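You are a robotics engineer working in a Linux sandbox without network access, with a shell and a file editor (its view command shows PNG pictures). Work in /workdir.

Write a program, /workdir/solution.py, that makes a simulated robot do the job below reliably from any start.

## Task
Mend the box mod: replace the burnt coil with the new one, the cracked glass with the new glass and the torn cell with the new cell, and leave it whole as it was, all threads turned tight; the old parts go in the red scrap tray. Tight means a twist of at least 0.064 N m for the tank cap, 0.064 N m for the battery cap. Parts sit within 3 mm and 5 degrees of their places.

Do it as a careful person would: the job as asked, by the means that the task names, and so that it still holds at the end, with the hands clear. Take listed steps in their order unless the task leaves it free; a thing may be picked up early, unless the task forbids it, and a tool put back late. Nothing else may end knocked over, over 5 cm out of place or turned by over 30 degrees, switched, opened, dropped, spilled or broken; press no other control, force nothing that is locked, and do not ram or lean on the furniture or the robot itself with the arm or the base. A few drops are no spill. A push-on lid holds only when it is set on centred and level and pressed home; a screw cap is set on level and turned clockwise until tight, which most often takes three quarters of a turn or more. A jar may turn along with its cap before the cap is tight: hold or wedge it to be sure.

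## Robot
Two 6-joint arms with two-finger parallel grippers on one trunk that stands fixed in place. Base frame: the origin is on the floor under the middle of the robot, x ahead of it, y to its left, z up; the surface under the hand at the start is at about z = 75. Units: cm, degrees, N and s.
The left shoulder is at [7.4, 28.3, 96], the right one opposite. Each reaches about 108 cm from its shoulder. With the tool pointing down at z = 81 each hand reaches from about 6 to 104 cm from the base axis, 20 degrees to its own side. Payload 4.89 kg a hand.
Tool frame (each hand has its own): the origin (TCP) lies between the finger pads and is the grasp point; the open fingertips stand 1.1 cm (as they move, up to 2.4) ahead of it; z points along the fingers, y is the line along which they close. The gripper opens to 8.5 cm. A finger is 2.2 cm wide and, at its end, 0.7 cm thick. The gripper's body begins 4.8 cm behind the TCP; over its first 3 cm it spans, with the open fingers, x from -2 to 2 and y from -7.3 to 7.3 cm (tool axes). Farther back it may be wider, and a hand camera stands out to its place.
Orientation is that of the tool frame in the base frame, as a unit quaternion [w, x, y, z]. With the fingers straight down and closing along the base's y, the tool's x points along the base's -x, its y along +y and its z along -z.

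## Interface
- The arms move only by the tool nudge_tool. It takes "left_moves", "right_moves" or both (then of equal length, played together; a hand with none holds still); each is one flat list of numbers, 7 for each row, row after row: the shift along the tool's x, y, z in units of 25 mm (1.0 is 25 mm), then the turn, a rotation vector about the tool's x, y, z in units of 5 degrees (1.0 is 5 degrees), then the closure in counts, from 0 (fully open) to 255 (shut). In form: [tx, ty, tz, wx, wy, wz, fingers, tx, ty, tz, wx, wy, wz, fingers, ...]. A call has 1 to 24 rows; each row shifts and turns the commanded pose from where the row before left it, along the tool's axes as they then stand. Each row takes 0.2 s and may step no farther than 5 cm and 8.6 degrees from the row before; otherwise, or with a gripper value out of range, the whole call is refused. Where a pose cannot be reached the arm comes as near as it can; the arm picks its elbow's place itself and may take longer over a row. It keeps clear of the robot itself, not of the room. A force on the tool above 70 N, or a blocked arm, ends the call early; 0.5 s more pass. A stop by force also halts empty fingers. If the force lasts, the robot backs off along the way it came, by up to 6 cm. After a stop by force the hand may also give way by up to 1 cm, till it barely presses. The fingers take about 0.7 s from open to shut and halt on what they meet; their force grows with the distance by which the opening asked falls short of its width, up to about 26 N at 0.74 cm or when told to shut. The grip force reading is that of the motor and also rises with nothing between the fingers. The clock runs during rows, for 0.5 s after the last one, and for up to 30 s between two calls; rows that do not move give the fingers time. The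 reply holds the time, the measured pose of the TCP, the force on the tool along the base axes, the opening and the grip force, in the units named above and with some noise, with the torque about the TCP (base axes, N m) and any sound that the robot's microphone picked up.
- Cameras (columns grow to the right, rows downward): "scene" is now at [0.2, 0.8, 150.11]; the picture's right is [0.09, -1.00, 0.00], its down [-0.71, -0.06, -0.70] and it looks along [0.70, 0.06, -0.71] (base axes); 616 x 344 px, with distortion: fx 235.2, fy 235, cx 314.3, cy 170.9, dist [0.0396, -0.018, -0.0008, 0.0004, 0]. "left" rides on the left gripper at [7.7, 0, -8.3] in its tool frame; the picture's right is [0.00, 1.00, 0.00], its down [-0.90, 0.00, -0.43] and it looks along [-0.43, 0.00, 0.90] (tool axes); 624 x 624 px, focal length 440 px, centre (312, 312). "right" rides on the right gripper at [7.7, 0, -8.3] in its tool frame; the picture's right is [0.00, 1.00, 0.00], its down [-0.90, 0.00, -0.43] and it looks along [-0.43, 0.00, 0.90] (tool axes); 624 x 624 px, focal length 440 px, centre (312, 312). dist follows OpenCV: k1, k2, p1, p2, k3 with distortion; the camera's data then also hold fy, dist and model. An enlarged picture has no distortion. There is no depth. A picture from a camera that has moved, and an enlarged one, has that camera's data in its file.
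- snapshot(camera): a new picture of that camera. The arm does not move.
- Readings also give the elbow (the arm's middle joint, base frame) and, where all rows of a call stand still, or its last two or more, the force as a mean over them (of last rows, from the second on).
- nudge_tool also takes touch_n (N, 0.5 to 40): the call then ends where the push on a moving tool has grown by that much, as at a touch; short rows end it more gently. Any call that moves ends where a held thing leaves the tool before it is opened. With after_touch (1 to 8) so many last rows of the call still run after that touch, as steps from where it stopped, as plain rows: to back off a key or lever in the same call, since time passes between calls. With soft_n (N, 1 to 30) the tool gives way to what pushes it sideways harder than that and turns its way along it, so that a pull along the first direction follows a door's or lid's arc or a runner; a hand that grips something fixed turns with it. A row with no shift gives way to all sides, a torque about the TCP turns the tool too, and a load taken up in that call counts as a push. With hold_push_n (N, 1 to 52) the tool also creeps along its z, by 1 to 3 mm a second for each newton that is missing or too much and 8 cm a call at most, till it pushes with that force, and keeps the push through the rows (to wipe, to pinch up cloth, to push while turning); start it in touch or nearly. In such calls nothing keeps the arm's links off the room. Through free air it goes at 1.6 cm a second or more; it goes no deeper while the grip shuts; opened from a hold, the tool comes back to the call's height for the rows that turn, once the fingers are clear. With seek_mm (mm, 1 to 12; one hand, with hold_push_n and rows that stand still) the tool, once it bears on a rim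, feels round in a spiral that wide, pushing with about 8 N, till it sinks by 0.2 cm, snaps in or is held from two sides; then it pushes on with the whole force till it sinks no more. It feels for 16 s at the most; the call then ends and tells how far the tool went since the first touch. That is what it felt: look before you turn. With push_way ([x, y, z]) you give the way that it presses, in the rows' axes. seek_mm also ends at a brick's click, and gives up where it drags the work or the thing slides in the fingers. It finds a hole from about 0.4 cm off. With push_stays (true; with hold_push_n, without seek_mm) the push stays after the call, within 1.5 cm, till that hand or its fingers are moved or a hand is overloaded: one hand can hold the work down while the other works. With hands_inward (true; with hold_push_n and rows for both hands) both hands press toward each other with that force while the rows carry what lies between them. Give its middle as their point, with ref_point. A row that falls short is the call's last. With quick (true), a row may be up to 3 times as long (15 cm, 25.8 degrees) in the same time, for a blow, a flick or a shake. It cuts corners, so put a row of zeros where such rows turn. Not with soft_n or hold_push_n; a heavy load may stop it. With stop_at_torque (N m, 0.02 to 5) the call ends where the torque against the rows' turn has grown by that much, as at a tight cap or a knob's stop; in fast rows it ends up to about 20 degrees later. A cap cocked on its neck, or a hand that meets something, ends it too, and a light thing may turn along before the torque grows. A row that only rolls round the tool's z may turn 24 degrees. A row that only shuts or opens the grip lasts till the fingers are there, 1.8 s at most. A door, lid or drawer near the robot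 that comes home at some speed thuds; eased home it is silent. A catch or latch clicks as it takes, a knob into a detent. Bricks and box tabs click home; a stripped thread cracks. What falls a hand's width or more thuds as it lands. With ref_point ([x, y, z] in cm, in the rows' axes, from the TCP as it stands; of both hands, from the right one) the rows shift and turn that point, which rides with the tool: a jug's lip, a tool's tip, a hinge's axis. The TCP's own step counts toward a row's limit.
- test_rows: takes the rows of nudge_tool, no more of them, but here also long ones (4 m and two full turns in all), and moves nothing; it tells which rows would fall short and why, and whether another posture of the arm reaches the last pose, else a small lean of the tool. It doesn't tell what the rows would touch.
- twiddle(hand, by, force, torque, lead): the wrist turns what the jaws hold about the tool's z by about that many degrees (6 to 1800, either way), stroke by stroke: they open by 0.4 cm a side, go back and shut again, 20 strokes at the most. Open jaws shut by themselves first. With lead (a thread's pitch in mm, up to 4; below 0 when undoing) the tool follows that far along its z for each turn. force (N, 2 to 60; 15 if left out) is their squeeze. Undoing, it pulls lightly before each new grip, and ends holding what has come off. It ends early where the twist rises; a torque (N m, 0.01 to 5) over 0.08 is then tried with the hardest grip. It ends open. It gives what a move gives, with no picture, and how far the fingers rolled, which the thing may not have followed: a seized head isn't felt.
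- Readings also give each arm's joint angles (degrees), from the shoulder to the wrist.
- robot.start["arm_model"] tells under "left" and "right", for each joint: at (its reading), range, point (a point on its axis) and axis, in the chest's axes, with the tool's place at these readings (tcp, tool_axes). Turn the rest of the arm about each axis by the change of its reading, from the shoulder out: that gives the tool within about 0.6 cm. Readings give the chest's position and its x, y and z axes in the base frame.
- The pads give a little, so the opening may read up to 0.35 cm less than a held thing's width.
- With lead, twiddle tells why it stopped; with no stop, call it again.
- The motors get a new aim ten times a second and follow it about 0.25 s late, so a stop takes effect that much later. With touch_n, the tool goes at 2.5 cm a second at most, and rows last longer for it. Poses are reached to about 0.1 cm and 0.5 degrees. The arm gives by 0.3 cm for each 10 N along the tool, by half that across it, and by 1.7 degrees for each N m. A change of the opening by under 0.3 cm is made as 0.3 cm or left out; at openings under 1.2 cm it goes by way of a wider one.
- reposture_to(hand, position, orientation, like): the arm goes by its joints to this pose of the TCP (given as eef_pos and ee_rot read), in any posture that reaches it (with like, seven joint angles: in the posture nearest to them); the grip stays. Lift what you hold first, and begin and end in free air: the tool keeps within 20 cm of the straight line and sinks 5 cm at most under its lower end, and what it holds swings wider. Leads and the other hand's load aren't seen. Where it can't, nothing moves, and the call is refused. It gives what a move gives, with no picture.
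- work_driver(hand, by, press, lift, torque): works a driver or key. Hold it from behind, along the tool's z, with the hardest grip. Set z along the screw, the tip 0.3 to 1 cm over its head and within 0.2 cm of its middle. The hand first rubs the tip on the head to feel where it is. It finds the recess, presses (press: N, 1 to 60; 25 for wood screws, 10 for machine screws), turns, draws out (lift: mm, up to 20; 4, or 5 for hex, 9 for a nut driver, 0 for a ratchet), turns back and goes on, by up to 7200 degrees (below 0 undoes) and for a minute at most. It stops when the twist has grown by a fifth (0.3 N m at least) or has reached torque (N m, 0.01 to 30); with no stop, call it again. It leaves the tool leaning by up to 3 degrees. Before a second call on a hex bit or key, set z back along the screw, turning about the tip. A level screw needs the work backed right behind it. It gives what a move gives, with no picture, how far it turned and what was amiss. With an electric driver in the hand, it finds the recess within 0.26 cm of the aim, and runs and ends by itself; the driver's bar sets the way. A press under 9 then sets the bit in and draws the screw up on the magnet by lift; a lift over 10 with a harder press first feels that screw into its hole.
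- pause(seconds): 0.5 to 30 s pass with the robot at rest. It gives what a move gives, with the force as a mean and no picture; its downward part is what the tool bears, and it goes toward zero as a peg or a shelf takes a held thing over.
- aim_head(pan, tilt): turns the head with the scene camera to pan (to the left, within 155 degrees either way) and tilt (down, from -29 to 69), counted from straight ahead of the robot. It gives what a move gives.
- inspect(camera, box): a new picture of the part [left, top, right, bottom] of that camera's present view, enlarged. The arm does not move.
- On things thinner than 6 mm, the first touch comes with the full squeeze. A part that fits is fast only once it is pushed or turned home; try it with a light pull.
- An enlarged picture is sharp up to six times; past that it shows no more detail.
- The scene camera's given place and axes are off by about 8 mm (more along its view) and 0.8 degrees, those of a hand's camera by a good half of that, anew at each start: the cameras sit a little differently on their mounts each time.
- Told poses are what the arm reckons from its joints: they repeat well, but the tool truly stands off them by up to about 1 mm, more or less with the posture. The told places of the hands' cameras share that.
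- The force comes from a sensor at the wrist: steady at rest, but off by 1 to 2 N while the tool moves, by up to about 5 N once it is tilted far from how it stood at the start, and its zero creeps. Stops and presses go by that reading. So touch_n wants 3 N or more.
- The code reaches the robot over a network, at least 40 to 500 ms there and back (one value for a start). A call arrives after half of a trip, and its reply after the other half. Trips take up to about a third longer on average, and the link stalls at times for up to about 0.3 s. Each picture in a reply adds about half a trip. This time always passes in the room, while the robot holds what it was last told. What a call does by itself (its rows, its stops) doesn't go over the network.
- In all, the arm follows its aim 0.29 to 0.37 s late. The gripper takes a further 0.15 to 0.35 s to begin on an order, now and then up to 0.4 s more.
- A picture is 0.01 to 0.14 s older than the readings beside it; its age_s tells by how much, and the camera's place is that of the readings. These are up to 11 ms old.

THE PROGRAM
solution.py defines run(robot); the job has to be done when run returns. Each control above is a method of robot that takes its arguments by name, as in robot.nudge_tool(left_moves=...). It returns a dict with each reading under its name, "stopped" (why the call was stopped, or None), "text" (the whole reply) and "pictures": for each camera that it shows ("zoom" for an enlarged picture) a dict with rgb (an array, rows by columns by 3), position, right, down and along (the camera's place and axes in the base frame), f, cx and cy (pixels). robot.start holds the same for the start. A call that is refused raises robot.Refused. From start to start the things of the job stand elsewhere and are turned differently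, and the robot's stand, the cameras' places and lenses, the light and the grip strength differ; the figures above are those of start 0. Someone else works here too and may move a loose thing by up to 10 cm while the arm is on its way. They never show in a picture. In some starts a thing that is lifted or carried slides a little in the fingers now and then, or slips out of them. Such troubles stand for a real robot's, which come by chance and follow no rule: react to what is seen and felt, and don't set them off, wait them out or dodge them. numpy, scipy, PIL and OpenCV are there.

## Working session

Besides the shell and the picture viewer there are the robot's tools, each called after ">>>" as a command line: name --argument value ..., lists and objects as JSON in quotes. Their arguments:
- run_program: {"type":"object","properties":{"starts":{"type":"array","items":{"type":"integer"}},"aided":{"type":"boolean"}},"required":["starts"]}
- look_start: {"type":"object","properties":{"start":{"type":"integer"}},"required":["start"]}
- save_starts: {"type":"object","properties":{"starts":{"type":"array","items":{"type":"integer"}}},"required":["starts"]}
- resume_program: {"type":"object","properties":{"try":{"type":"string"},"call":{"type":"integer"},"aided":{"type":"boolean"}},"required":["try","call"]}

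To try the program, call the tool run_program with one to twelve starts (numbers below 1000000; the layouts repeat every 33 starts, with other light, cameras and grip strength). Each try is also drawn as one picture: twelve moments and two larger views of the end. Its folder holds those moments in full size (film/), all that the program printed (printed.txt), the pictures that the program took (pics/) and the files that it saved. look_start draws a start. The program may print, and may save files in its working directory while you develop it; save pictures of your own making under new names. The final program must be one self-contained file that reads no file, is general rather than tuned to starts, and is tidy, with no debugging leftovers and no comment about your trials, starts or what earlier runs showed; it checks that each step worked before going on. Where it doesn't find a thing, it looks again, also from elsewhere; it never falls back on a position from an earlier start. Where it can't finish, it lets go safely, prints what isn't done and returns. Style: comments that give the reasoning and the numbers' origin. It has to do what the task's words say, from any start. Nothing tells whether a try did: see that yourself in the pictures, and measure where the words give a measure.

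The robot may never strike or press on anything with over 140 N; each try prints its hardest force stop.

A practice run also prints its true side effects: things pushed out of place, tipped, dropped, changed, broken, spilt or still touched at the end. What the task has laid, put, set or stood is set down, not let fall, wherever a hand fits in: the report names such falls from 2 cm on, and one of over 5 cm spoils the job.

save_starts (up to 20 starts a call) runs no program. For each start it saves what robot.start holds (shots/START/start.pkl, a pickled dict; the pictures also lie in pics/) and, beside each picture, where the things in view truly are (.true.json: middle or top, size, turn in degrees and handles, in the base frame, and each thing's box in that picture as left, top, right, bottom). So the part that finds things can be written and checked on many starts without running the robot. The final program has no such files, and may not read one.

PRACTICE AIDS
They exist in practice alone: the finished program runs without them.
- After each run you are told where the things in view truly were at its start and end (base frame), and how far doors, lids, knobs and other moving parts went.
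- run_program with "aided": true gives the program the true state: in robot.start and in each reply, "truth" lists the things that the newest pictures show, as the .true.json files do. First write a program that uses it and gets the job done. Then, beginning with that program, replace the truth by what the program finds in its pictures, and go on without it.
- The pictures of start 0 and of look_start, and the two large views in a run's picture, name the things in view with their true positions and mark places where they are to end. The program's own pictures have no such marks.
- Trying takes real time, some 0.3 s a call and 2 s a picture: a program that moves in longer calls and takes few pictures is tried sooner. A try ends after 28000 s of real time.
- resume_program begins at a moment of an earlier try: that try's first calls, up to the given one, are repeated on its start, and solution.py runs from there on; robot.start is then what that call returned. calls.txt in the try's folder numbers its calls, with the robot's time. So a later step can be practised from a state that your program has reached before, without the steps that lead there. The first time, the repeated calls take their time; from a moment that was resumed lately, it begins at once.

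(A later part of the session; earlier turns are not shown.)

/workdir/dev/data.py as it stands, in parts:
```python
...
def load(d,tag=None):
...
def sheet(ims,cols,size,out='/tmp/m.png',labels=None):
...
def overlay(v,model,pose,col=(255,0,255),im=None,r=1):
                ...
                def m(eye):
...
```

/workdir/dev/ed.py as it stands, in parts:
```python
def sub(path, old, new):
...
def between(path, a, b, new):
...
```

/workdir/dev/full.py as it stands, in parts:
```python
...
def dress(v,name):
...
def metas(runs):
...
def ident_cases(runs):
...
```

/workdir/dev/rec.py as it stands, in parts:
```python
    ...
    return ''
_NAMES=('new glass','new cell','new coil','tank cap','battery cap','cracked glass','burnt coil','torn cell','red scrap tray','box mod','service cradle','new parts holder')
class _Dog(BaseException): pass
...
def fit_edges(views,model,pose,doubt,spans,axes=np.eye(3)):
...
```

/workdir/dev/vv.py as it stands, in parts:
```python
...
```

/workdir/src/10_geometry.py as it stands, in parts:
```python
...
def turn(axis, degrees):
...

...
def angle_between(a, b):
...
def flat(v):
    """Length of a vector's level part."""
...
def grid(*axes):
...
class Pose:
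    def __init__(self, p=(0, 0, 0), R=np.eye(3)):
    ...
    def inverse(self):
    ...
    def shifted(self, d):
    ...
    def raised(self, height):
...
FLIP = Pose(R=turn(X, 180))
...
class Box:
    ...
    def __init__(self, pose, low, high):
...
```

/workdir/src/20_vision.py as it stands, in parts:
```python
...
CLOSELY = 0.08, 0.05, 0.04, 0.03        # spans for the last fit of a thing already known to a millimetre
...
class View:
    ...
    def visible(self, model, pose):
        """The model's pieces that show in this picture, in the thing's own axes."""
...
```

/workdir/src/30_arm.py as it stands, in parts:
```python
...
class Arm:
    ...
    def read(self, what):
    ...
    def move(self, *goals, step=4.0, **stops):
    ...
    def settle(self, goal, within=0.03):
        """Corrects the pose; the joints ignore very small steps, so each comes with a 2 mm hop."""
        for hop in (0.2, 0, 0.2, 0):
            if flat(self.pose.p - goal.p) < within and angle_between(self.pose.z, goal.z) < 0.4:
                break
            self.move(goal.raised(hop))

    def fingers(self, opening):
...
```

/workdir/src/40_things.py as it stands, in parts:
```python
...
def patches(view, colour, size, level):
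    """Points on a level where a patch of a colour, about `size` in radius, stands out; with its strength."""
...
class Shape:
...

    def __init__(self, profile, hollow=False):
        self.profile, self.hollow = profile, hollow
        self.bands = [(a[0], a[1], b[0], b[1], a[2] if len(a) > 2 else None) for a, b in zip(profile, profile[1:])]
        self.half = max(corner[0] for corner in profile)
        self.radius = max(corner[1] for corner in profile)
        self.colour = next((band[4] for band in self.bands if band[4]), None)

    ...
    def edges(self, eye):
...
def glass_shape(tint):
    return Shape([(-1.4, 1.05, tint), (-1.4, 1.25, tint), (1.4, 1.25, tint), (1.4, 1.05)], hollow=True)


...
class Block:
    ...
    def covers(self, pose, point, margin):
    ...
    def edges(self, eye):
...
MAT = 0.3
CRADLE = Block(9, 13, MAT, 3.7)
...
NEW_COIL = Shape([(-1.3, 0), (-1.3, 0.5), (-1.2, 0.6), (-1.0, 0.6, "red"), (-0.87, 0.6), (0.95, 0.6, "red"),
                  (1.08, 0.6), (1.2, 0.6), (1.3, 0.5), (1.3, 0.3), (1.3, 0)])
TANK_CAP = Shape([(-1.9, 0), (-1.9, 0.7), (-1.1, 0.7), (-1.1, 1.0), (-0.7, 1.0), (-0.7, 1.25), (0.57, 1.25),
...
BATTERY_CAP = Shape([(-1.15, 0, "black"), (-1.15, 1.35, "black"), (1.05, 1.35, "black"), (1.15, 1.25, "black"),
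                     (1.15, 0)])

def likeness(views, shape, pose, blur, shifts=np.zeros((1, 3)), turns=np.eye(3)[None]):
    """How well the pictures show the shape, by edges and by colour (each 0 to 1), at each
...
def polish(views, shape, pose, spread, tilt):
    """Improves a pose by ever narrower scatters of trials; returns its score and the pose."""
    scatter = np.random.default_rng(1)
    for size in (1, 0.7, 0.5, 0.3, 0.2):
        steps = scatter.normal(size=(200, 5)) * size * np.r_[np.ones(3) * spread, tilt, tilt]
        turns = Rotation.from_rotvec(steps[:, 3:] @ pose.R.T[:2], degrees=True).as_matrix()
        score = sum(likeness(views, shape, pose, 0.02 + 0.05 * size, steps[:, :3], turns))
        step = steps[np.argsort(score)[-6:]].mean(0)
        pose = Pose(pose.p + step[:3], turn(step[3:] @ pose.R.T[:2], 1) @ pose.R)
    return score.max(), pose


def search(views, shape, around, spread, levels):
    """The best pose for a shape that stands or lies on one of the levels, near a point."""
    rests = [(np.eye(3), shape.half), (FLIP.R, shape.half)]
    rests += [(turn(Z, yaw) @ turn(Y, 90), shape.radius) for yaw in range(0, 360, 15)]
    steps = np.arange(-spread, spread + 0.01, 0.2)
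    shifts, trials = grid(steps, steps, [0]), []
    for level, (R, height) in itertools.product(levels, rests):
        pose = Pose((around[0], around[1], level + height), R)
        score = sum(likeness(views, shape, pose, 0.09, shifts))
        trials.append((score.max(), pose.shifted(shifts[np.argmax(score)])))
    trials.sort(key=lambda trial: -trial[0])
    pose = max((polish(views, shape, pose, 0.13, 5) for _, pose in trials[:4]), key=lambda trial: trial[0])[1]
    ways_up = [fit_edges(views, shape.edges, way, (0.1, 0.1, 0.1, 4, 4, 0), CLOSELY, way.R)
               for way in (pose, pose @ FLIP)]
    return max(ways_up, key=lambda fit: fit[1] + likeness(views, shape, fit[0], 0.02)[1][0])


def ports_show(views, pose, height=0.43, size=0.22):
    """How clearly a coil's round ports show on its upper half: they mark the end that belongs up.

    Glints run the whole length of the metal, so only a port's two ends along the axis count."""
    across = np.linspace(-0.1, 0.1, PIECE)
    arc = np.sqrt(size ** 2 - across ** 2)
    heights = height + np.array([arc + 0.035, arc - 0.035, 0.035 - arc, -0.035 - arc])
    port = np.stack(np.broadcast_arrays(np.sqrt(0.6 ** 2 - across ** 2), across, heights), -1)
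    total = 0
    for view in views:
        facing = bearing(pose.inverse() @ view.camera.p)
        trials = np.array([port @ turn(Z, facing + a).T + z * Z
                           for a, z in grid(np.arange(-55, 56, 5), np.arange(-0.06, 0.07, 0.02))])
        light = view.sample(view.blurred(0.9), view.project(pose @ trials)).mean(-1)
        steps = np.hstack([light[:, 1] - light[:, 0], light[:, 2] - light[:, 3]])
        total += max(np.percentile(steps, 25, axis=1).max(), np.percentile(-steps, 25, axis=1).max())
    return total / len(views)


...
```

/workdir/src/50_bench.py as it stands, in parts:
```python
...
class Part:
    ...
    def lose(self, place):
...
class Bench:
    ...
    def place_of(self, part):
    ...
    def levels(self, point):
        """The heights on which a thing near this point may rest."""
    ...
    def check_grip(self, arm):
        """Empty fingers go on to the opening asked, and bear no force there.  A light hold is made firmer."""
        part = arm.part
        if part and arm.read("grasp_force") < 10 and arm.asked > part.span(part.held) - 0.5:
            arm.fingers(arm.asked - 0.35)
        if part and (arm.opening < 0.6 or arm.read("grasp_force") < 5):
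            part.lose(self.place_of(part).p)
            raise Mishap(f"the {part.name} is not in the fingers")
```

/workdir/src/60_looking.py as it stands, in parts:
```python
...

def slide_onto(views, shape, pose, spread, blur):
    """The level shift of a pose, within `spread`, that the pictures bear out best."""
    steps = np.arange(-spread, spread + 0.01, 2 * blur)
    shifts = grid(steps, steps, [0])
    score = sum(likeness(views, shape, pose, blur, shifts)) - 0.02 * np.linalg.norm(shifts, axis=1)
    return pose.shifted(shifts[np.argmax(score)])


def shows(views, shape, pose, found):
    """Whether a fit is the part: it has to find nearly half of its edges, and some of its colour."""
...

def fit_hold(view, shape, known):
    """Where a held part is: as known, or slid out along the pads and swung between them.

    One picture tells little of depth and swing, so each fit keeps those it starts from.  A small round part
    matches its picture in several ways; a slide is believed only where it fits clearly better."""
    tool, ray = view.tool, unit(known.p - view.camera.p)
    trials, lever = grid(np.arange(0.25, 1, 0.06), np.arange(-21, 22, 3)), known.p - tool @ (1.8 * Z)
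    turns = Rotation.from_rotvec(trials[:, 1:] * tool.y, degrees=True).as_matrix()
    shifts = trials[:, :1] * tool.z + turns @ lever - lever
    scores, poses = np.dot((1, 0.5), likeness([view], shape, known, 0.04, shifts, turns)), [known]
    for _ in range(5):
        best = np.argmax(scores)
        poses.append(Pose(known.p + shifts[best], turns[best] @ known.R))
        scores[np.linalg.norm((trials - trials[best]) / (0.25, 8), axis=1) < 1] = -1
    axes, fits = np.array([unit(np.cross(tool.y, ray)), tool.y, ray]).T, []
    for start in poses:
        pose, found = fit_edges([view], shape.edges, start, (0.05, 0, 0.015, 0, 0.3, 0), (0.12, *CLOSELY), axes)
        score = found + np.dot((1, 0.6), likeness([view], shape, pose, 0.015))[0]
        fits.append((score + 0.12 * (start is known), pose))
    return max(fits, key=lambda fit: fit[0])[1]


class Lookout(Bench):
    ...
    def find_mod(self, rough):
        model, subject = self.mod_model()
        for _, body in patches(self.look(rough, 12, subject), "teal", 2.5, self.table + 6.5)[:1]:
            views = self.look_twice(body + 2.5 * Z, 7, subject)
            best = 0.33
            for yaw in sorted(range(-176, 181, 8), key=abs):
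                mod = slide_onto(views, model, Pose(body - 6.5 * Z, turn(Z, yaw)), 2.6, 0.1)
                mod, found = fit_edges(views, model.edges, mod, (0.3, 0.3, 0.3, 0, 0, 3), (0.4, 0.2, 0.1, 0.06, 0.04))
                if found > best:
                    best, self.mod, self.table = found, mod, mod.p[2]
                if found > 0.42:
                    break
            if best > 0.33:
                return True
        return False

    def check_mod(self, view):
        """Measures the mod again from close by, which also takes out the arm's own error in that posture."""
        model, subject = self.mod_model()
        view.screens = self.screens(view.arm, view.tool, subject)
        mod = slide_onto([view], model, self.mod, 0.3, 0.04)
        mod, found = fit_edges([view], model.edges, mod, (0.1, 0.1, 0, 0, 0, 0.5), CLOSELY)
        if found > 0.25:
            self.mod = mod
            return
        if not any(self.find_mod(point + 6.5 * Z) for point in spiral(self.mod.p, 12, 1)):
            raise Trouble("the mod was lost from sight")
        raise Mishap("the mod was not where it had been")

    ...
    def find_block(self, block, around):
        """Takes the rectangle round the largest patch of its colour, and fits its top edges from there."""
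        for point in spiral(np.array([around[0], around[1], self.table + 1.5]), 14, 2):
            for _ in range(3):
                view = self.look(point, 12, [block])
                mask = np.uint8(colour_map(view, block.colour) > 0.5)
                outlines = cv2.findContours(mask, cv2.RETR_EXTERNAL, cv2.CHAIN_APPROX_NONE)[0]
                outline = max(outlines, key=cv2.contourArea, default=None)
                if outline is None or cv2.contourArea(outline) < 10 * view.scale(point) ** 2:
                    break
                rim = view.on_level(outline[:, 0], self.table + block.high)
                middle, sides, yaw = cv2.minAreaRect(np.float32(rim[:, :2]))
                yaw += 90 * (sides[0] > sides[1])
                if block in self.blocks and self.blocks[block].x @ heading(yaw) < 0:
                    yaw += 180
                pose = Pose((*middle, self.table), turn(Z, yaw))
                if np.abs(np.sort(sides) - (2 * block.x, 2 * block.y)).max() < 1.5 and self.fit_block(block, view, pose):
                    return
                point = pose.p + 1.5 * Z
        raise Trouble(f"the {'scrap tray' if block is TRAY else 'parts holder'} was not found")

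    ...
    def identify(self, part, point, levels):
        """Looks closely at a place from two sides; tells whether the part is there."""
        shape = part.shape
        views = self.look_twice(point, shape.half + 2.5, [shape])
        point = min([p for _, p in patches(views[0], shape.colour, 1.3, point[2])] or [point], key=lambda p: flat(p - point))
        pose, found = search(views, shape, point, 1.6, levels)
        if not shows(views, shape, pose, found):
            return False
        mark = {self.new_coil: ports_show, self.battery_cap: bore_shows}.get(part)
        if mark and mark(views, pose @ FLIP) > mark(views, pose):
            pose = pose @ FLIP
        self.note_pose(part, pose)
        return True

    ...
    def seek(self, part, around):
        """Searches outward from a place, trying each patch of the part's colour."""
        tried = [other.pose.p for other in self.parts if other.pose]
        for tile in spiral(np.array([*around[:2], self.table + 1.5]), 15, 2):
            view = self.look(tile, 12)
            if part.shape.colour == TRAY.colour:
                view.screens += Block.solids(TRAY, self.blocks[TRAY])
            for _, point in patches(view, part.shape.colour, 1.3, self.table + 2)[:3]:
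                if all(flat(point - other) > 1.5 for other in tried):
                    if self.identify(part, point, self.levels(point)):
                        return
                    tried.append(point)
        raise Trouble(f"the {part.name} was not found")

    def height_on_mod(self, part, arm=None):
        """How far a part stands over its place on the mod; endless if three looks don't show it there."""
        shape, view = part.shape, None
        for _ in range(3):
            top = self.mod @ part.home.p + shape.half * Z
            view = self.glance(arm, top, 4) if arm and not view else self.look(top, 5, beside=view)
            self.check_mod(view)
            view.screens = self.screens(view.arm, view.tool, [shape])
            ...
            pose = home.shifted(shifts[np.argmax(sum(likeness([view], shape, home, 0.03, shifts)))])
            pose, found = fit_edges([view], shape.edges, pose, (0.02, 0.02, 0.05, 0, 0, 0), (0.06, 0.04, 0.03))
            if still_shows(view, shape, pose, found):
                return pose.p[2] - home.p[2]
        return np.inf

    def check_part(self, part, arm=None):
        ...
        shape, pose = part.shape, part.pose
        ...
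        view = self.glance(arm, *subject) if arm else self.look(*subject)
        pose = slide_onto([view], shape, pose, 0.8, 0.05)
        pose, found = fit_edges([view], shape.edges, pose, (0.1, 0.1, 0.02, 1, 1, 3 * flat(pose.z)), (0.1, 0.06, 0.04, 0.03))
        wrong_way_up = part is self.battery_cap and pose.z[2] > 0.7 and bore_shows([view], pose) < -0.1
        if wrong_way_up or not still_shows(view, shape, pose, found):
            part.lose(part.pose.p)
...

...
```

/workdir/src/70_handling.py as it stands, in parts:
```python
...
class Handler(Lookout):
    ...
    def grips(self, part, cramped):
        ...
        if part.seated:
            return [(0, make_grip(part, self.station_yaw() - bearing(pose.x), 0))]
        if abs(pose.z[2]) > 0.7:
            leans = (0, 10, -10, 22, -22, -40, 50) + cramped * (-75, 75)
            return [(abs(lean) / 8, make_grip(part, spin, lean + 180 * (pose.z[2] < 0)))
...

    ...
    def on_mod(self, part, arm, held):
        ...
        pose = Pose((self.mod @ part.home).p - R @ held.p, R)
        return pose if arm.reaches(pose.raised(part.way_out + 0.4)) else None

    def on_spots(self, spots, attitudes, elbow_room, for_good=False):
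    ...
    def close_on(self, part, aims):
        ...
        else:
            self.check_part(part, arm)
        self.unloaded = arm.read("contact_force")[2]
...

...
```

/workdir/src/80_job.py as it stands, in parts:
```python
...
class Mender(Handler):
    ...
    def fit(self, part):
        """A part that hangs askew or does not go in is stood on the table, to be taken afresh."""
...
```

View /tmp/m.png

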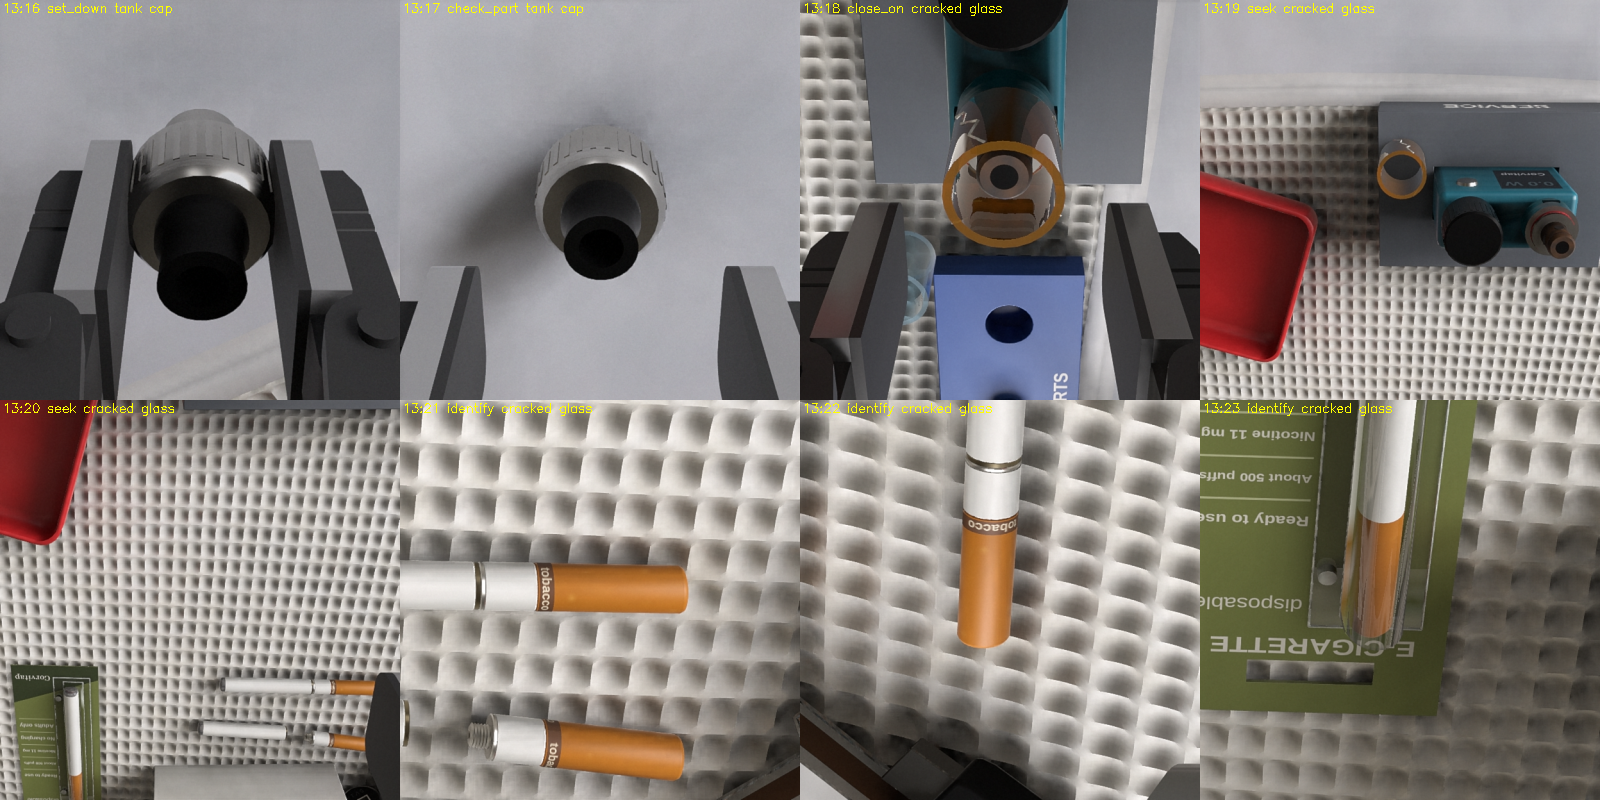

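```bash
cd /workdir && export OMP_NUM_THREADS=1 OPENBLAS_NUM_THREADS=1; cat dev/ed.py; cat > /tmp/e.py <<'E'
exec(open('dev/ed.py').read())
between('40','def search(','def ports_show(','''def closely(views, shape, pose, doubt, spans=CLOSELY, axes=np.eye(3)):
    """Fits a part's edges; returns the pose, the share of its edges found and that of its colour."""
    pose, found = fit_edges(views, shape.edges, pose, doubt, spans, axes)
    return pose, found, likeness(views, shape, pose, 0.02)[1][0]


def search(views, shape, around, levels, tilts):
    """The best fit for a shape that rests on one of the levels near a point, its axis at one of the tilts."""
    steps = np.arange(-1.6, 1.61, 0.2)
    shifts, trials = grid(steps, steps, [0]), []
    for level, tilt in grid(levels, tilts):
        height = shape.half * abs(np.cos(np.radians(tilt))) + shape.radius * np.sin(np.radians(tilt))
        for yaw in range(0, 360, 15) if tilt % 180 else [0]:
            pose = Pose((around[0], around[1], level + height), turn(Z, yaw) @ turn(Y, tilt))
            score = sum(likeness(views, shape, pose, 0.09, shifts))
            trials.append((score.max(), pose.shifted(shifts[np.argmax(score)])))
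    # A squat part looks much alike from all sides, so the trials that are followed up have to differ.
    starts = []
    for _, pose in sorted(trials, key=lambda trial: -trial[0]):
        if all(angle_between(pose.z, other.z) > 20 or abs(pose.p[2] - other.p[2]) > 1 for other in starts):
            starts.append(pose)
    poses = [polish(views, shape, pose, 0.13, 5) for pose in starts[:6]]
    fits = [closely(views, shape, way, (0.1, 0.1, 0.1, 4, 4, 0), axes=way.R) for pose in poses for way in (pose, pose @ FLIP)]
    return max(fits, key=lambda fit: fit[1] + 0.5 * fit[2])


''')
sub('40','''    """Improves a pose by ever narrower scatters of trials; returns its score and the pose."""''','''    """Improves a pose by ever narrower scatters of trials."""''')
sub('40','    return score.max(), pose\n','    return pose\n')
E
python3 /tmp/e.py; cat > dev/t_ident.py <<'E'
exec(open('dev/full.py').read())
part_i,n_i=int(sys.argv[1]),int(sys.argv[2]); out=[]
C=list(ident_cases(sys.argv[3].split(',')))
neg=[c for c in C if not c[4]]; C=[c for c in C if c[4]]+[c for k,c in enumerate(neg) if c[2]!='cracked glass' or k%3==0]
for d,j,name,t,pos in C[part_i::n_i]:
    vs=load(d,lambda m,k:k in(j,j+1)); b,p=[dress(v,name) for v in vs][0]; shape=p.shape; point=vs[0].m['point']
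    if point[2]>b.table+5: continue
    t0=time.process_time()
    point=min([q for _,q in patches(vs[0],shape.colour,1.3,point[2])] or [point],key=lambda q:flat(q-point))
    r=[]
    for tilts in((0,90,180),(30,55,125,150)):
        pose,f,pa=search(vs,shape,point,b.levels(point),tilts)
        ax=turn(Z,t[1])@turn(X,t[2])@Z if t else Z; ax2=ax*[-1,-1,1]
        r.append((f,pa,np.linalg.norm(pose.p-t[0]) if t else 99,min(np.degrees(np.arccos(min(1,abs(pose.z@a)))) for a in(ax,ax2)),time.process_time()-t0))
        if f>.7 and pos: break
    print(d[5:],j,name.replace(' ','_'),int(pos),*['| %.2f %.2f %.2f %.0f %.1f'%x for x in r],flush=True)
E
(timeout 560 python3 dev/t_ident.py 0 2 028,029 > /tmp/i0.txt 2>&1 &); timeout 560 python3 dev/t_ident.py 1 2 028,029 > /tmp/i1.txt 2>&1; sleep 5; wc -l /tmp/i?.txt; cat /tmp/i?.txt | awk '$4==1' | sort -k3,3 -k6,6n | awk '{if($6<0.8 || $8>0.3 || $9>4) print}' | cut -c5-
```

```text
def sub(path, old, new):
    path='/workdir/src/'+[f for f in __import__('os').listdir('/workdir/src') if f.startswith(path)][0] if path[0].isdigit() else path
    s=open(path).read(); assert s.count(old)==1, (path, s.count(old), old); open(path,'w').write(s.replace(old,new))
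def between(path, a, b, new):
    path='/workdir/src/'+[f for f in __import__('os').listdir('/workdir/src') if f.startswith(path)][0]
    s=open(path).read(); i=s.index(a); j=s.index(b,i+1) if b else len(s); open(path,'w').write(s[:i]+new+s[j:])
  73 /tmp/i0.txt
  73 /tmp/i1.txt
 146 total
start12 28 burnt_coil 1 | 0.74 0.98 0.09 0 2.7
start34 21 cracked_glass 1 | 0.79 0.90 0.09 0 5.3
start15 88 new_cell 1 | 0.59 0.94 0.07 2 3.9 | 0.33 0.82 2.29 58 11.0
start15 7 new_cell 1 | 0.64 0.61 0.06 0 3.7 | 0.27 0.74 0.86 15 9.2
start11 6 new_cell 1 | 0.65 0.95 0.06 0 3.8 | 0.32 0.85 3.05 66 10.2
start18 6 new_cell 1 | 0.68 0.94 0.08 0 3.7 | 0.23 0.89 1.10 19 10.5
start7 6 new_cell 1 | 0.70 0.97 0.16 1 3.8
start2 6 new_cell 1 | 0.71 0.94 0.12 0 3.5
start11 61 new_cell 1 | 0.71 0.98 0.16 0 3.1
start18 73 new_cell 1 | 0.72 0.85 0.07 0 3.9
start19 6 new_cell 1 | 0.72 0.97 0.10 0 3.8
start4 6 new_cell 1 | 0.74 0.85 0.10 0 3.6
start6 6 new_cell 1 | 0.75 0.91 0.12 0 4.3
start13 7 new_cell 1 | 0.75 0.80 0.12 0 3.4
start14 6 new_cell 1 | 0.75 0.75 0.33 0 3.0
start5 6 new_cell 1 | 0.76 0.81 0.23 0 3.4
start12 6 new_cell 1 | 0.76 0.95 0.06 0 3.8
start19 65 new_coil 1 | 0.47 0.34 0.69 40 3.6 | 0.72 1.00 0.16 56 9.9
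start19 30 new_coil 1 | 0.49 0.38 0.36 42 3.4 | 0.86 1.00 0.14 56 9.5
start11 12 new_coil 1 | 0.72 0.99 0.05 1 3.3
start18 12 new_coil 1 | 0.77 1.00 0.14 89 2.9
start11 27 new_coil 1 | 0.78 1.00 0.02 1 3.5
start2 12 new_coil 1 | 0.80 1.00 0.10 90 3.6
start4 12 new_coil 1 | 0.83 1.00 0.04 90 3.4
start7 12 new_coil 1 | 0.83 1.00 0.12 90 3.5
start14 12 new_coil 1 | 0.87 1.00 0.06 90 2.7
start19 12 new_coil 1 | 0.87 1.00 0.07 90 3.8
start34 12 new_coil 1 | 0.87 1.00 0.08 90 3.8
start16 12 new_coil 1 | 0.89 1.00 0.06 90 3.3
start13 13 new_coil 1 | 0.89 1.00 0.08 90 3.6
start6 12 new_coil 1 | 0.91 1.00 0.12 90 3.3
start12 12 new_coil 1 | 0.92 1.00 0.05 90 2.4
start11 9 new_glass 1 | 0.61 0.76 0.04 1 3.9 | 0.35 0.58 0.60 27 11.1
start18 9 new_glass 1 | 0.67 0.48 0.13 0 4.0 | 0.34 0.42 0.55 27 11.4
start19 9 new_glass 1 | 0.73 0.49 0.04 0 3.0
start6 9 new_glass 1 | 0.75 0.72 0.13 0 4.0
start5 9 new_glass 1 | 0.76 0.83 0.03 0 4.0
start4 9 new_glass 1 | 0.79 0.80 0.08 0 3.8
start16 9 new_glass 1 | 0.85 0.72 0.05 11 5.8
start14 16 tank_cap 1 | 0.57 0.93 0.19 0 4.1 | 0.32 0.94 0.98 25 11.8
start15 55 tank_cap 1 | 0.62 0.69 0.14 1 4.5 | 0.38 1.00 1.36 65 12.3
start34 16 tank_cap 1 | 0.62 0.93 0.06 0 4.7 | 0.32 0.92 0.55 18 12.8
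start14 57 torn_cell 1 | 0.38 0.84 1.75 46 3.7 | 0.50 0.83 0.27 40 15.7
start34 64 torn_cell 1 | 0.57 0.82 0.04 4 3.9 | 0.45 0.91 2.86 68 11.0
start11 53 torn_cell 1 | 0.62 0.83 0.16 3 3.7 | 0.35 0.94 2.96 67 10.6
start12 85 torn_cell 1 | 0.63 0.78 0.08 2 2.8 | 0.35 0.78 1.50 35 9.3
```

```bash
cd /workdir; cat /tmp/i?.txt | awk '$4==1 && $3~/battery/' | cut -c5-; echo; cat /tmp/i?.txt | awk '$4==0 && ($6>0.42 || $12>0.42)' | sort -k3,3 -k6,6n | cut -c5- | awk '{print $1,$2,$3,$6,$7,"|",$12,$13,"d",$8}'; cat /tmp/i?.txt | awk '$4==1{n[$3]++; if(!($3 in p)||$7<p[$3])p[$3]=$7} END{for(k in n)print k,n[k],p[k]}'
```

```text
start2 56 battery_cap 1 | 0.83 0.81 0.04 0 3.3
start11 72 battery_cap 1 | 0.87 0.59 0.14 0 2.9
start11 49 battery_cap 1 | 0.89 0.64 0.13 1 2.6
start18 62 battery_cap 1 | 0.82 0.83 0.08 0 3.3
start18 81 battery_cap 1 | 0.90 0.88 0.05 0 3.3
start34 82 battery_cap 1 | 0.91 0.84 0.09 0 3.4

start11 79 battery_cap 0.36 0.18 | 0.44 0.13 d 20.55
start12 117 battery_cap 0.39 0.97 | 0.45 0.94 d 54.14
start12 103 battery_cap 0.40 0.94 | 0.44 0.88 d 52.60
start12 79 battery_cap 0.41 0.31 | 0.50 0.28 d 41.39
start11 74 battery_cap 0.43 0.01 | 0.42 0.00 d 8.99
start12 109 battery_cap 0.43 0.95 | 0.45 0.91 d 52.53
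start12 76 battery_cap 0.44 0.18 | 0.42 0.20 d 45.60
start12 67 battery_cap 0.47 0.11 | 0.51 0.14 d 21.86
start11 84 battery_cap 0.48 0.10 | 0.45 0.11 d 17.16
start11 81 battery_cap 0.49 0.00 | 0.50 0.00 d 16.56
start12 105 battery_cap 0.51 0.16 | 0.46 0.21 d 41.42
start12 111 battery_cap 0.51 0.22 | 0.46 0.20 d 41.53
start12 115 battery_cap 0.51 0.21 | 0.50 0.20 d 41.56
start12 125 battery_cap 0.51 0.83 | 0.50 0.83 d 42.09
start12 69 battery_cap 0.52 0.00 | 0.45 0.00 d 32.79
start11 86 battery_cap 0.53 0.42 | 0.51 0.22 d 31.68
start12 119 battery_cap 0.59 0.19 | 0.51 0.25 d 48.84
start12 99 battery_cap 0.60 0.13 | 0.46 0.20 d 40.16
start12 74 battery_cap 0.72 0.06 | 0.28 0.23 d 26.16
start12 81 battery_cap 0.93 1.00 | 0.76 0.64 d 48.07
start11 76 battery_cap 1.00 0.00 | 1.00 0.00 d 9.70
start13 192 cracked_glass 0.26 0.02 | 0.49 0.00 d 46.78
start13 32 cracked_glass 0.45 0.00 | 0.39 0.00 d 7.65
start13 84 cracked_glass 0.45 0.59 | 0.21 0.71 d 35.94
start13 116 cracked_glass 0.46 0.53 | 0.24 0.57 d 36.38
start13 225 cracked_glass 0.48 0.20 | 0.31 0.33 d 38.74
start13 173 cracked_glass 0.49 0.00 | 0.50 0.00 d 12.96
start13 39 cracked_glass 0.49 0.00 | 0.37 0.00 d 9.24
start13 133 cracked_glass 0.50 0.38 | 0.24 0.39 d 37.50
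start13 207 cracked_glass 0.51 0.72 | 0.31 0.74 d 42.91
start13 59 cracked_glass 0.51 0.57 | 0.22 0.74 d 36.02
start13 216 cracked_glass 0.59 0.74 | 0.47 0.72 d 45.63
start13 234 cracked_glass 0.71 0.74 | 0.63 0.73 d 40.90
start13 107 cracked_glass 0.75 0.46 | 0.26 0.52 d 38.18
start19 40 new_coil 0.46 1.00 | 0.59 1.00 d 28.57
start19 47 new_coil 0.79 1.00 | 0.99 1.00 d 23.51
start14 60 torn_cell 0.50 0.35 | 0.29 0.73 d 30.02
burnt_coil 1 0.98
tank_cap 3 0.69
battery_cap 6 0.59
new_coil 27 0.34
new_cell 20 0.61
cracked_glass 1 0.90
torn_cell 4 0.78
new_glass 18 0.48
```

```bash
cd /workdir && export OMP_NUM_THREADS=1 OPENBLAS_NUM_THREADS=1; python3 dev/vv.py 5 300 029_start12:81,125,117 029_start19:47,40 029_start13:234,107,216 029_start14:57r 029_start19:30r
```

```text
(no output)
```

View /tmp/m.png

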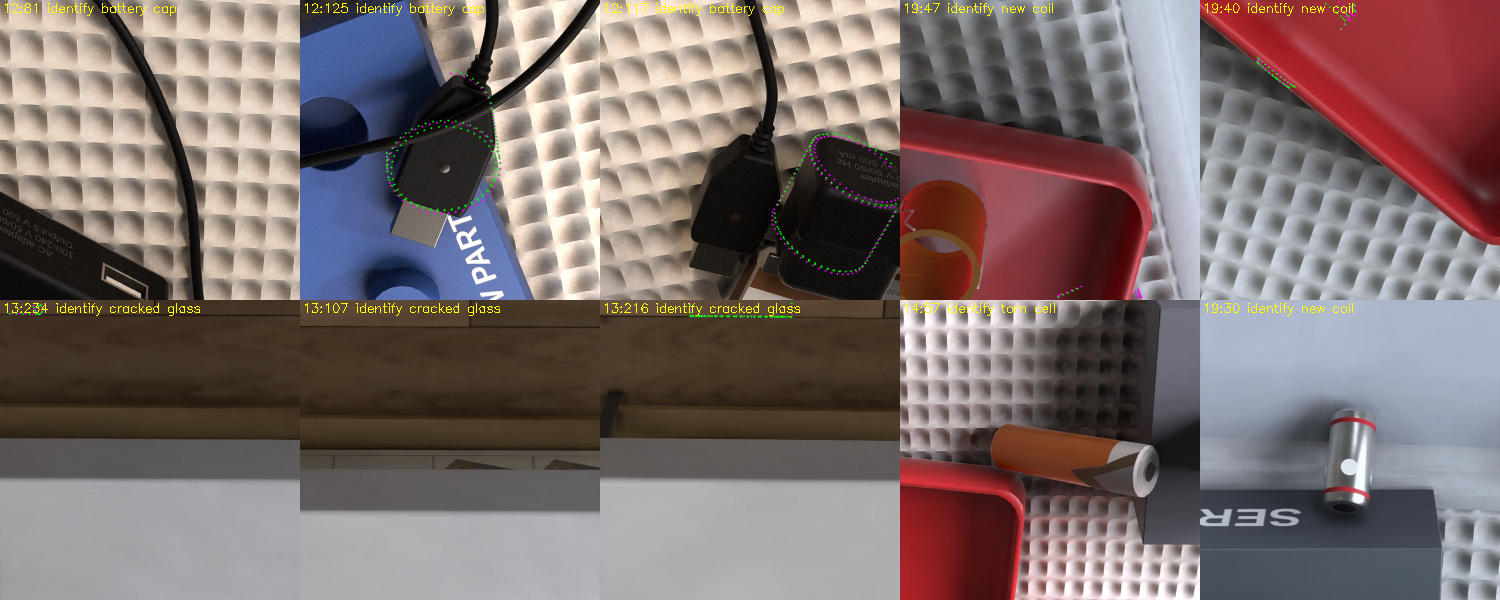

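```bash
cd /workdir && export OMP_NUM_THREADS=1 OPENBLAS_NUM_THREADS=1; cat > /tmp/e.py <<'E'
exec(open('dev/ed.py').read())
between('40','def closely(','def ports_show(','''def best_fit(views, shape, starts, doubt):
    """Fits a part's edges from several starts, since its rings let a fit lock in more than one place.

    Returns the best pose with the shares of its edges and of its colour that were found.  Where less than
    half of the part is in sight, what is out of sight counts as not found."""
    fits = []
    for start in starts:
        pose, found = fit_edges(views, shape.edges, start, doubt, (0.1, *CLOSELY[1:]))
        seen = np.mean([len(view.visible(shape.edges, pose)) / len(shape.edges(pose.inverse() @ view.camera.p))
                        for view in views])
        fits.append((pose, found * min(1, 2 * seen), likeness(views, shape, pose, 0.02)[1][0]))
    return max(fits, key=lambda fit: fit[1] + 0.5 * fit[2])


def search(views, shape, around, levels, tilts):
    """The best fit for a shape that rests on one of the levels near a point, its axis at one of the tilts."""
    steps = np.arange(-1.6, 1.61, 0.2)
    shifts, trials = grid(steps, steps, [0]), []
    for level, tilt in grid(levels, tilts):
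        height = shape.half * abs(np.cos(np.radians(tilt))) + shape.radius * np.sin(np.radians(tilt))
        for yaw in range(0, 360, 15) if tilt % 180 else [0]:
            pose = Pose((around[0], around[1], level + height), turn(Z, yaw) @ turn(Y, tilt))
            score = sum(likeness(views, shape, pose, 0.09, shifts))
            trials.append((score.max(), pose.shifted(shifts[np.argmax(score)])))
    # A squat part looks much alike from all sides, so the trials that are followed up have to differ.
    starts = []
    for _, pose in sorted(trials, key=lambda trial: -trial[0]):
        if all(angle_between(pose.z, other.z) > 20 or abs(pose.p[2] - other.p[2]) > 1 for other in starts):
            starts.append(pose)
    poses = [polish(views, shape, pose, 0.13, 5) for pose in starts[:6]]
    return best_fit(views, shape, poses + [pose @ FLIP for pose in poses], (0.1, 0.1, 0.1, 4, 4, 4))


''')
sub('40','''    def __init__(self, profile, hollow=False):
        self.profile, self.hollow = profile, hollow
''','''    def __init__(self, profile, plain=0.48, hollow=False):
        self.profile, self.hollow = profile, hollow
        self.plain = plain      # share of its edges that has to be found: 0.1 under the least that the part gives
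''')
sub('40','(1.4, 1.05)], hollow=True)','(1.4, 1.05)], 0.5, hollow=True)')
sub('40','''(1.08, 0.6), (1.2, 0.6), (1.3, 0.5), (1.3, 0.3), (1.3, 0)])''','''(1.08, 0.6), (1.2, 0.6), (1.3, 0.5), (1.3, 0.3), (1.3, 0)], 0.6)''')
sub('40','''                     (1.15, 0)])''','''                     (1.15, 0)], 0.65)''')
between('60','def slide_onto(','def fit_hold(','''def best_trials(scores, trials, apart, count):
    """The indices of the best trials that lie at least `apart` from one another."""
    scores, best = scores.copy(), []
    for _ in range(count):
        best.append(np.argmax(scores))
        scores[np.linalg.norm((trials - trials[best[-1]]) / apart, axis=1) < 1] = -1
    return best


def slide_onto(views, shape, pose, spread, blur, count=1):
    """The level shifts of a pose, within `spread`, that the pictures bear out best."""
    steps = np.arange(-spread, spread + 0.01, 2 * blur)
    shifts = grid(steps, steps, [0])
    scores = sum(likeness(views, shape, pose, blur, shifts)) - 0.02 * np.linalg.norm(shifts, axis=1)
    return [pose.shifted(shift) for shift in shifts[best_trials(scores, shifts, 3 * blur, count)]]


def still_shows(found, paint):
    """Where a part is expected, half of its edges and some colour will do, or a clear outline; bare ground gives 0.3."""
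    return found > 0.6 or found > 0.45 and paint > 0.15


''')
sub('60','''    scores, poses = np.dot((1, 0.5), likeness([view], shape, known, 0.04, shifts, turns)), [known]
    for _ in range(5):
        best = np.argmax(scores)
        poses.append(Pose(known.p + shifts[best], turns[best] @ known.R))
        scores[np.linalg.norm((trials - trials[best]) / (0.25, 8), axis=1) < 1] = -1
''','''    scores = np.dot((1, 0.5), likeness([view], shape, known, 0.04, shifts, turns))
    poses = [known] + [Pose(known.p + shifts[i], turns[i] @ known.R) for i in best_trials(scores, trials, (0.25, 8), 5)]
''')
sub('60','mod = slide_onto(views, model, Pose(body - 6.5 * Z, turn(Z, yaw)), 2.6, 0.1)','mod, = slide_onto(views, model, Pose(body - 6.5 * Z, turn(Z, yaw)), 2.6, 0.1)')
sub('60','mod = slide_onto([view], model, self.mod, 0.3, 0.04)','mod, = slide_onto([view], model, self.mod, 0.3, 0.04)')
sub('60','''        pose, found = search(views, shape, point, 1.6, levels)
        if not shows(views, shape, pose, found):
            return False
''','''        # It stands or lies, or else leans on something.
        fits = (search(views, shape, point, levels, tilts) for tilts in ((0, 90, 180), (30, 50, 70, 110, 130, 150)))
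        pose = next((pose for pose, found, paint in fits if found > shape.plain and paint > 0.3), None)
        if not pose:
            return False
''')
sub('60','''            for _, point in patches(view, part.shape.colour, 1.3, self.table + 2)[:3]:
''','''            low, high = (patches(view, part.shape.colour, 1.3, self.table + level + 1.7) for level in (MAT, CRADLE.high))
            for _, point in low[:3] + [patch for patch in high if CRADLE.covers(self.mod, patch[1], 0.5)][:1]:
''')
sub('60','''            pose, found = fit_edges([view], shape.edges, pose, (0.02, 0.02, 0.05, 0, 0, 0), (0.06, 0.04, 0.03))
            if still_shows(view, shape, pose, found):
''','''            pose, found = fit_edges([view], shape.edges, pose, (0.02, 0.02, 0.05, 0, 0, 0), (0.06, 0.04, 0.03))
            if still_shows(found, likeness([view], shape, pose, 0.03)[1][0]):
''')
sub('60','''        pose = slide_onto([view], shape, pose, 0.8, 0.05)
        pose, found = fit_edges([view], shape.edges, pose, (0.1, 0.1, 0.02, 1, 1, 3 * flat(pose.z)), (0.1, 0.06, 0.04, 0.03))
''','''        starts = [pose] + slide_onto([view], shape, pose, 0.8, 0.05, 6)
        pose, found, paint = best_fit([view], shape, starts, (0.1, 0.1, 0.02, 1, 1, 3 * flat(pose.z)))
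''')
sub('60','if wrong_way_up or not still_shows(view, shape, pose, found):','if wrong_way_up or not still_shows(found, paint):')
sub('70','''        if abs(pose.z[2]) > 0.7:
            leans''','''        if abs(pose.z[2]) > 0.94:
            leans''')
sub('30','''        for hop in (0.2, 0, 0.2, 0):
            if flat(self.pose.p - goal.p) < within and angle_between(self.pose.z, goal.z) < 0.4:
                break
            self.move(goal.raised(hop))
''','''        for _ in range(3):
            if flat(self.pose.p - goal.p) < within and angle_between(self.pose.z, goal.z) < 0.4:
                break
            self.move(goal.raised(0.2))
            self.move(goal)
''')
sub('50','''            part.lose(self.place_of(part).p)
            raise''','''            part.lose(self.place_of(part).p)
            arm.fingers(part.width + 0.6)
            raise''')
E
python3 /tmp/e.py; cat > dev/t_check.py <<'E'
exec(open('dev/full.py').read())
k,n=int(sys.argv[1]),int(sys.argv[2]); C=[(d,j,m['tag'][11:]) for d,V in metas(sys.argv[3].split(',')) for j,m in enumerate(V) if m['tag'].startswith('check_part')]
for d,j,name in C[k::n]:
    v,=load(d,lambda m,i:i==j); b,p=dress(v,name); shape,pose=p.shape,p.pose; t=v.m['truth'][name]; t0=time.process_time()
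    if flat(pose.p-t[0])>4: continue
    old=v.m['fits'][0]
    starts=[pose]+slide_onto([v],shape,pose,0.8,0.05,6)
    q,f,pa=best_fit([v],shape,starts,(0.1,0.1,0.02,1,1,3*flat(pose.z)))
    seen=len(v.visible(shape.edges,q))/len(shape.edges(q.inverse()@v.camera.p))
    print(d[5:],j,name.replace(' ','_'),'prior %.2f'%flat(pose.p-t[0]),'old %.2f %.2f'%(old[1],flat(old[2][0]-t[0])),'new %.2f %.2f %.2f'%(f,pa,flat(q.p-t[0])),'seen %.2f'%seen,'%.1f'%(time.process_time()-t0),flush=True)
E
(timeout 500 python3 dev/t_check.py 0 2 028,029 > /tmp/c0.txt 2>&1 &); timeout 500 python3 dev/t_check.py 1 2 028,029 > /tmp/c1.txt 2>&1; sleep 3; cat /tmp/c?.txt | wc -l;  cat /tmp/c?.txt | awk '$10<0.52 || $12>0.27 || $8>0.27 || $14<0.55 || ($11<0.2)'
```

```text
247
028_start9 24 new_coil prior 0.16 old 0.85 0.17 new 0.58 0.93 0.29 seen 0.32 0.3
029_start11 59 new_cell prior 0.06 old 0.63 0.24 new 0.65 0.92 0.32 seen 1.00 0.3
029_start11 65 new_cell prior 0.07 old 0.93 0.06 new 0.94 0.00 0.06 seen 1.00 0.2
029_start11 70 battery_cap prior 0.09 old 0.32 0.19 new 0.37 0.83 0.27 seen 1.00 0.3
029_start14 37 new_glass prior 0.08 old 0.89 0.28 new 0.89 0.83 0.28 seen 1.00 0.4
029_start15 30 new_coil prior 0.10 old 0.56 0.34 new 0.82 0.27 0.06 seen 1.00 0.4
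029_start15 103 torn_cell prior 0.07 old 0.52 0.09 new 0.51 0.80 0.10 seen 1.00 0.3
029_start19 25 new_coil prior 0.04 old 0.73 0.48 new 0.74 0.95 0.48 seen 1.00 0.4
029_start34 40 new_coil prior 0.03 old 0.87 0.06 new 0.87 0.00 0.06 seen 1.00 0.2
028_start9 28 new_coil prior 0.15 old 0.99 0.16 new 0.71 1.00 0.16 seen 0.36 0.3
029_start15 92 new_cell prior 0.08 old 0.88 0.04 new 0.88 0.00 0.04 seen 1.00 0.4
029_start18 28 new_coil prior 0.25 old 0.44 0.41 new 0.52 0.00 0.36 seen 1.00 0.3
029_start19 27 new_coil prior 0.15 old 0.90 0.04 new 0.55 0.00 0.03 seen 1.00 0.2
```

```bash
cd /workdir && export OMP_NUM_THREADS=1 OPENBLAS_NUM_THREADS=1; cat > /tmp/a.py <<'E'
exec(open('dev/full.py').read())
ims=[]
for d,j in(('029_start19',25),('029_start19',27),('029_start11',59),('028_start9',24)):
    v,=load('runs/'+d,lambda m,i:i==j); name=v.m['tag'][11:]; b,p=dress(v,name); shape,pose=p.shape,p.pose; t=v.m['truth'][name]
    print(d,j,pose.p,pose.z,t)
    starts=[pose]+slide_onto([v],shape,pose,0.8,0.05,6)
    for s in starts:
        q,f,pa=best_fit([v],shape,[s],(0.1,0.1,0.02,1,1,3*flat(pose.z))); print('  ',s.p-pose.p,q.p-pose.p,'%.2f %.2f'%(f,pa))
    q,f,pa=best_fit([v],shape,starts,(0.1,0.1,0.02,1,1,3*flat(pose.z)))
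    ims.append(overlay(v,shape.edges,q))
sheet(ims,4,400)
E
timeout 100 python3 /tmp/a.py
```

```text
029_start19 25 [80.71 13.04 75.95] [-0.94  0.33 -0.  ] ([80.7, 13.0, 75.9], 161.0, 90)
   [0. 0. 0.] [-0.04  0.02 -0.01] 0.42 0.00
   [-0.5  0.2  0. ] [-0.43  0.18 -0.04] 0.74 0.95
   [-0.3  0.2  0. ] [-0.32  0.14 -0.05] 0.75 0.61
   [-0.4  0.   0. ] [-0.42  0.04 -0.01] 0.42 0.43
   [-0.7  0.2  0. ] [-0.7   0.23  0.01] 0.55 0.46
   [-0.6  0.4  0. ] [-0.62  0.36  0.  ] 0.40 0.33
   [-0.6  0.   0. ] [-0.57  0.01  0.01] 0.44 0.18
029_start19 27 [65.73 10.85 76.31] [0. 0. 1.] ([65.7, 11.0, 76.3], -58.0, 0)
   [0. 0. 0.] [-0.02  0.04  0.  ] 0.53 0.00
   [0.  0.2 0. ] [-0.04  0.17 -0.  ] 0.55 0.00
   [-0.2  0.2  0. ] [-0.18  0.22 -0.  ] 0.44 0.00
   [ 0.  -0.1  0. ] [ 0.   -0.07  0.  ] 0.50 0.00
   [-0.2  0.4  0. ] [-0.21  0.45  0.  ] 0.46 0.00
   [ 0.1 -0.4  0. ] [ 0.09 -0.39 -0.01] 0.41 0.00
   [-0.2  0.   0. ] [-0.16  0.01  0.  ] 0.37 0.00
029_start11 59 [76.57  1.05 75.92] [-1.    0.06  0.  ] ([76.6, 1.1, 75.9], -93.0, 90)
   [0. 0. 0.] [0.08 0.04 0.05] 0.58 0.85
   [ 0.3 -0.   0. ] [0.29 0.03 0.02] 0.65 0.91
   [0.1 0.1 0. ] [0.19 0.07 0.02] 0.63 0.91
   [0.5 0.1 0. ] [0.34 0.06 0.01] 0.65 0.92
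   [0.7 0.1 0. ] [ 0.58  0.05 -0.  ] 0.55 0.94
   [-0.1  0.1  0. ] [-0.    0.08 -0.  ] 0.54 0.83
   [-0.3  0.1  0. ] [-0.31  0.09  0.02] 0.50 0.83
028_start9 24 [89.23  1.85 76.01] [-1.    0.09 -0.  ] ([89.3, 1.7, 75.9], 85.0, 90)
   [0. 0. 0.] [-0.1   0.01 -0.01] 0.45 0.48
   [-0.1 -0.1  0. ] [-0.09 -0.12 -0.  ] 0.66 0.59
   [-0.3 -0.1  0. ] [-0.22 -0.1  -0.  ] 0.58 0.93
   [-0.1 -0.3  0. ] [-0.08 -0.3  -0.  ] 0.31 0.37
   [-0.2  0.1  0. ] [-0.19  0.04  0.  ] 0.41 0.58
   [0.  0.1 0. ] [0.03 0.08 0.01] 0.32 0.23
   [-0.3 -0.3  0. ] [-0.33 -0.28 -0.  ] 0.22 0.21
```

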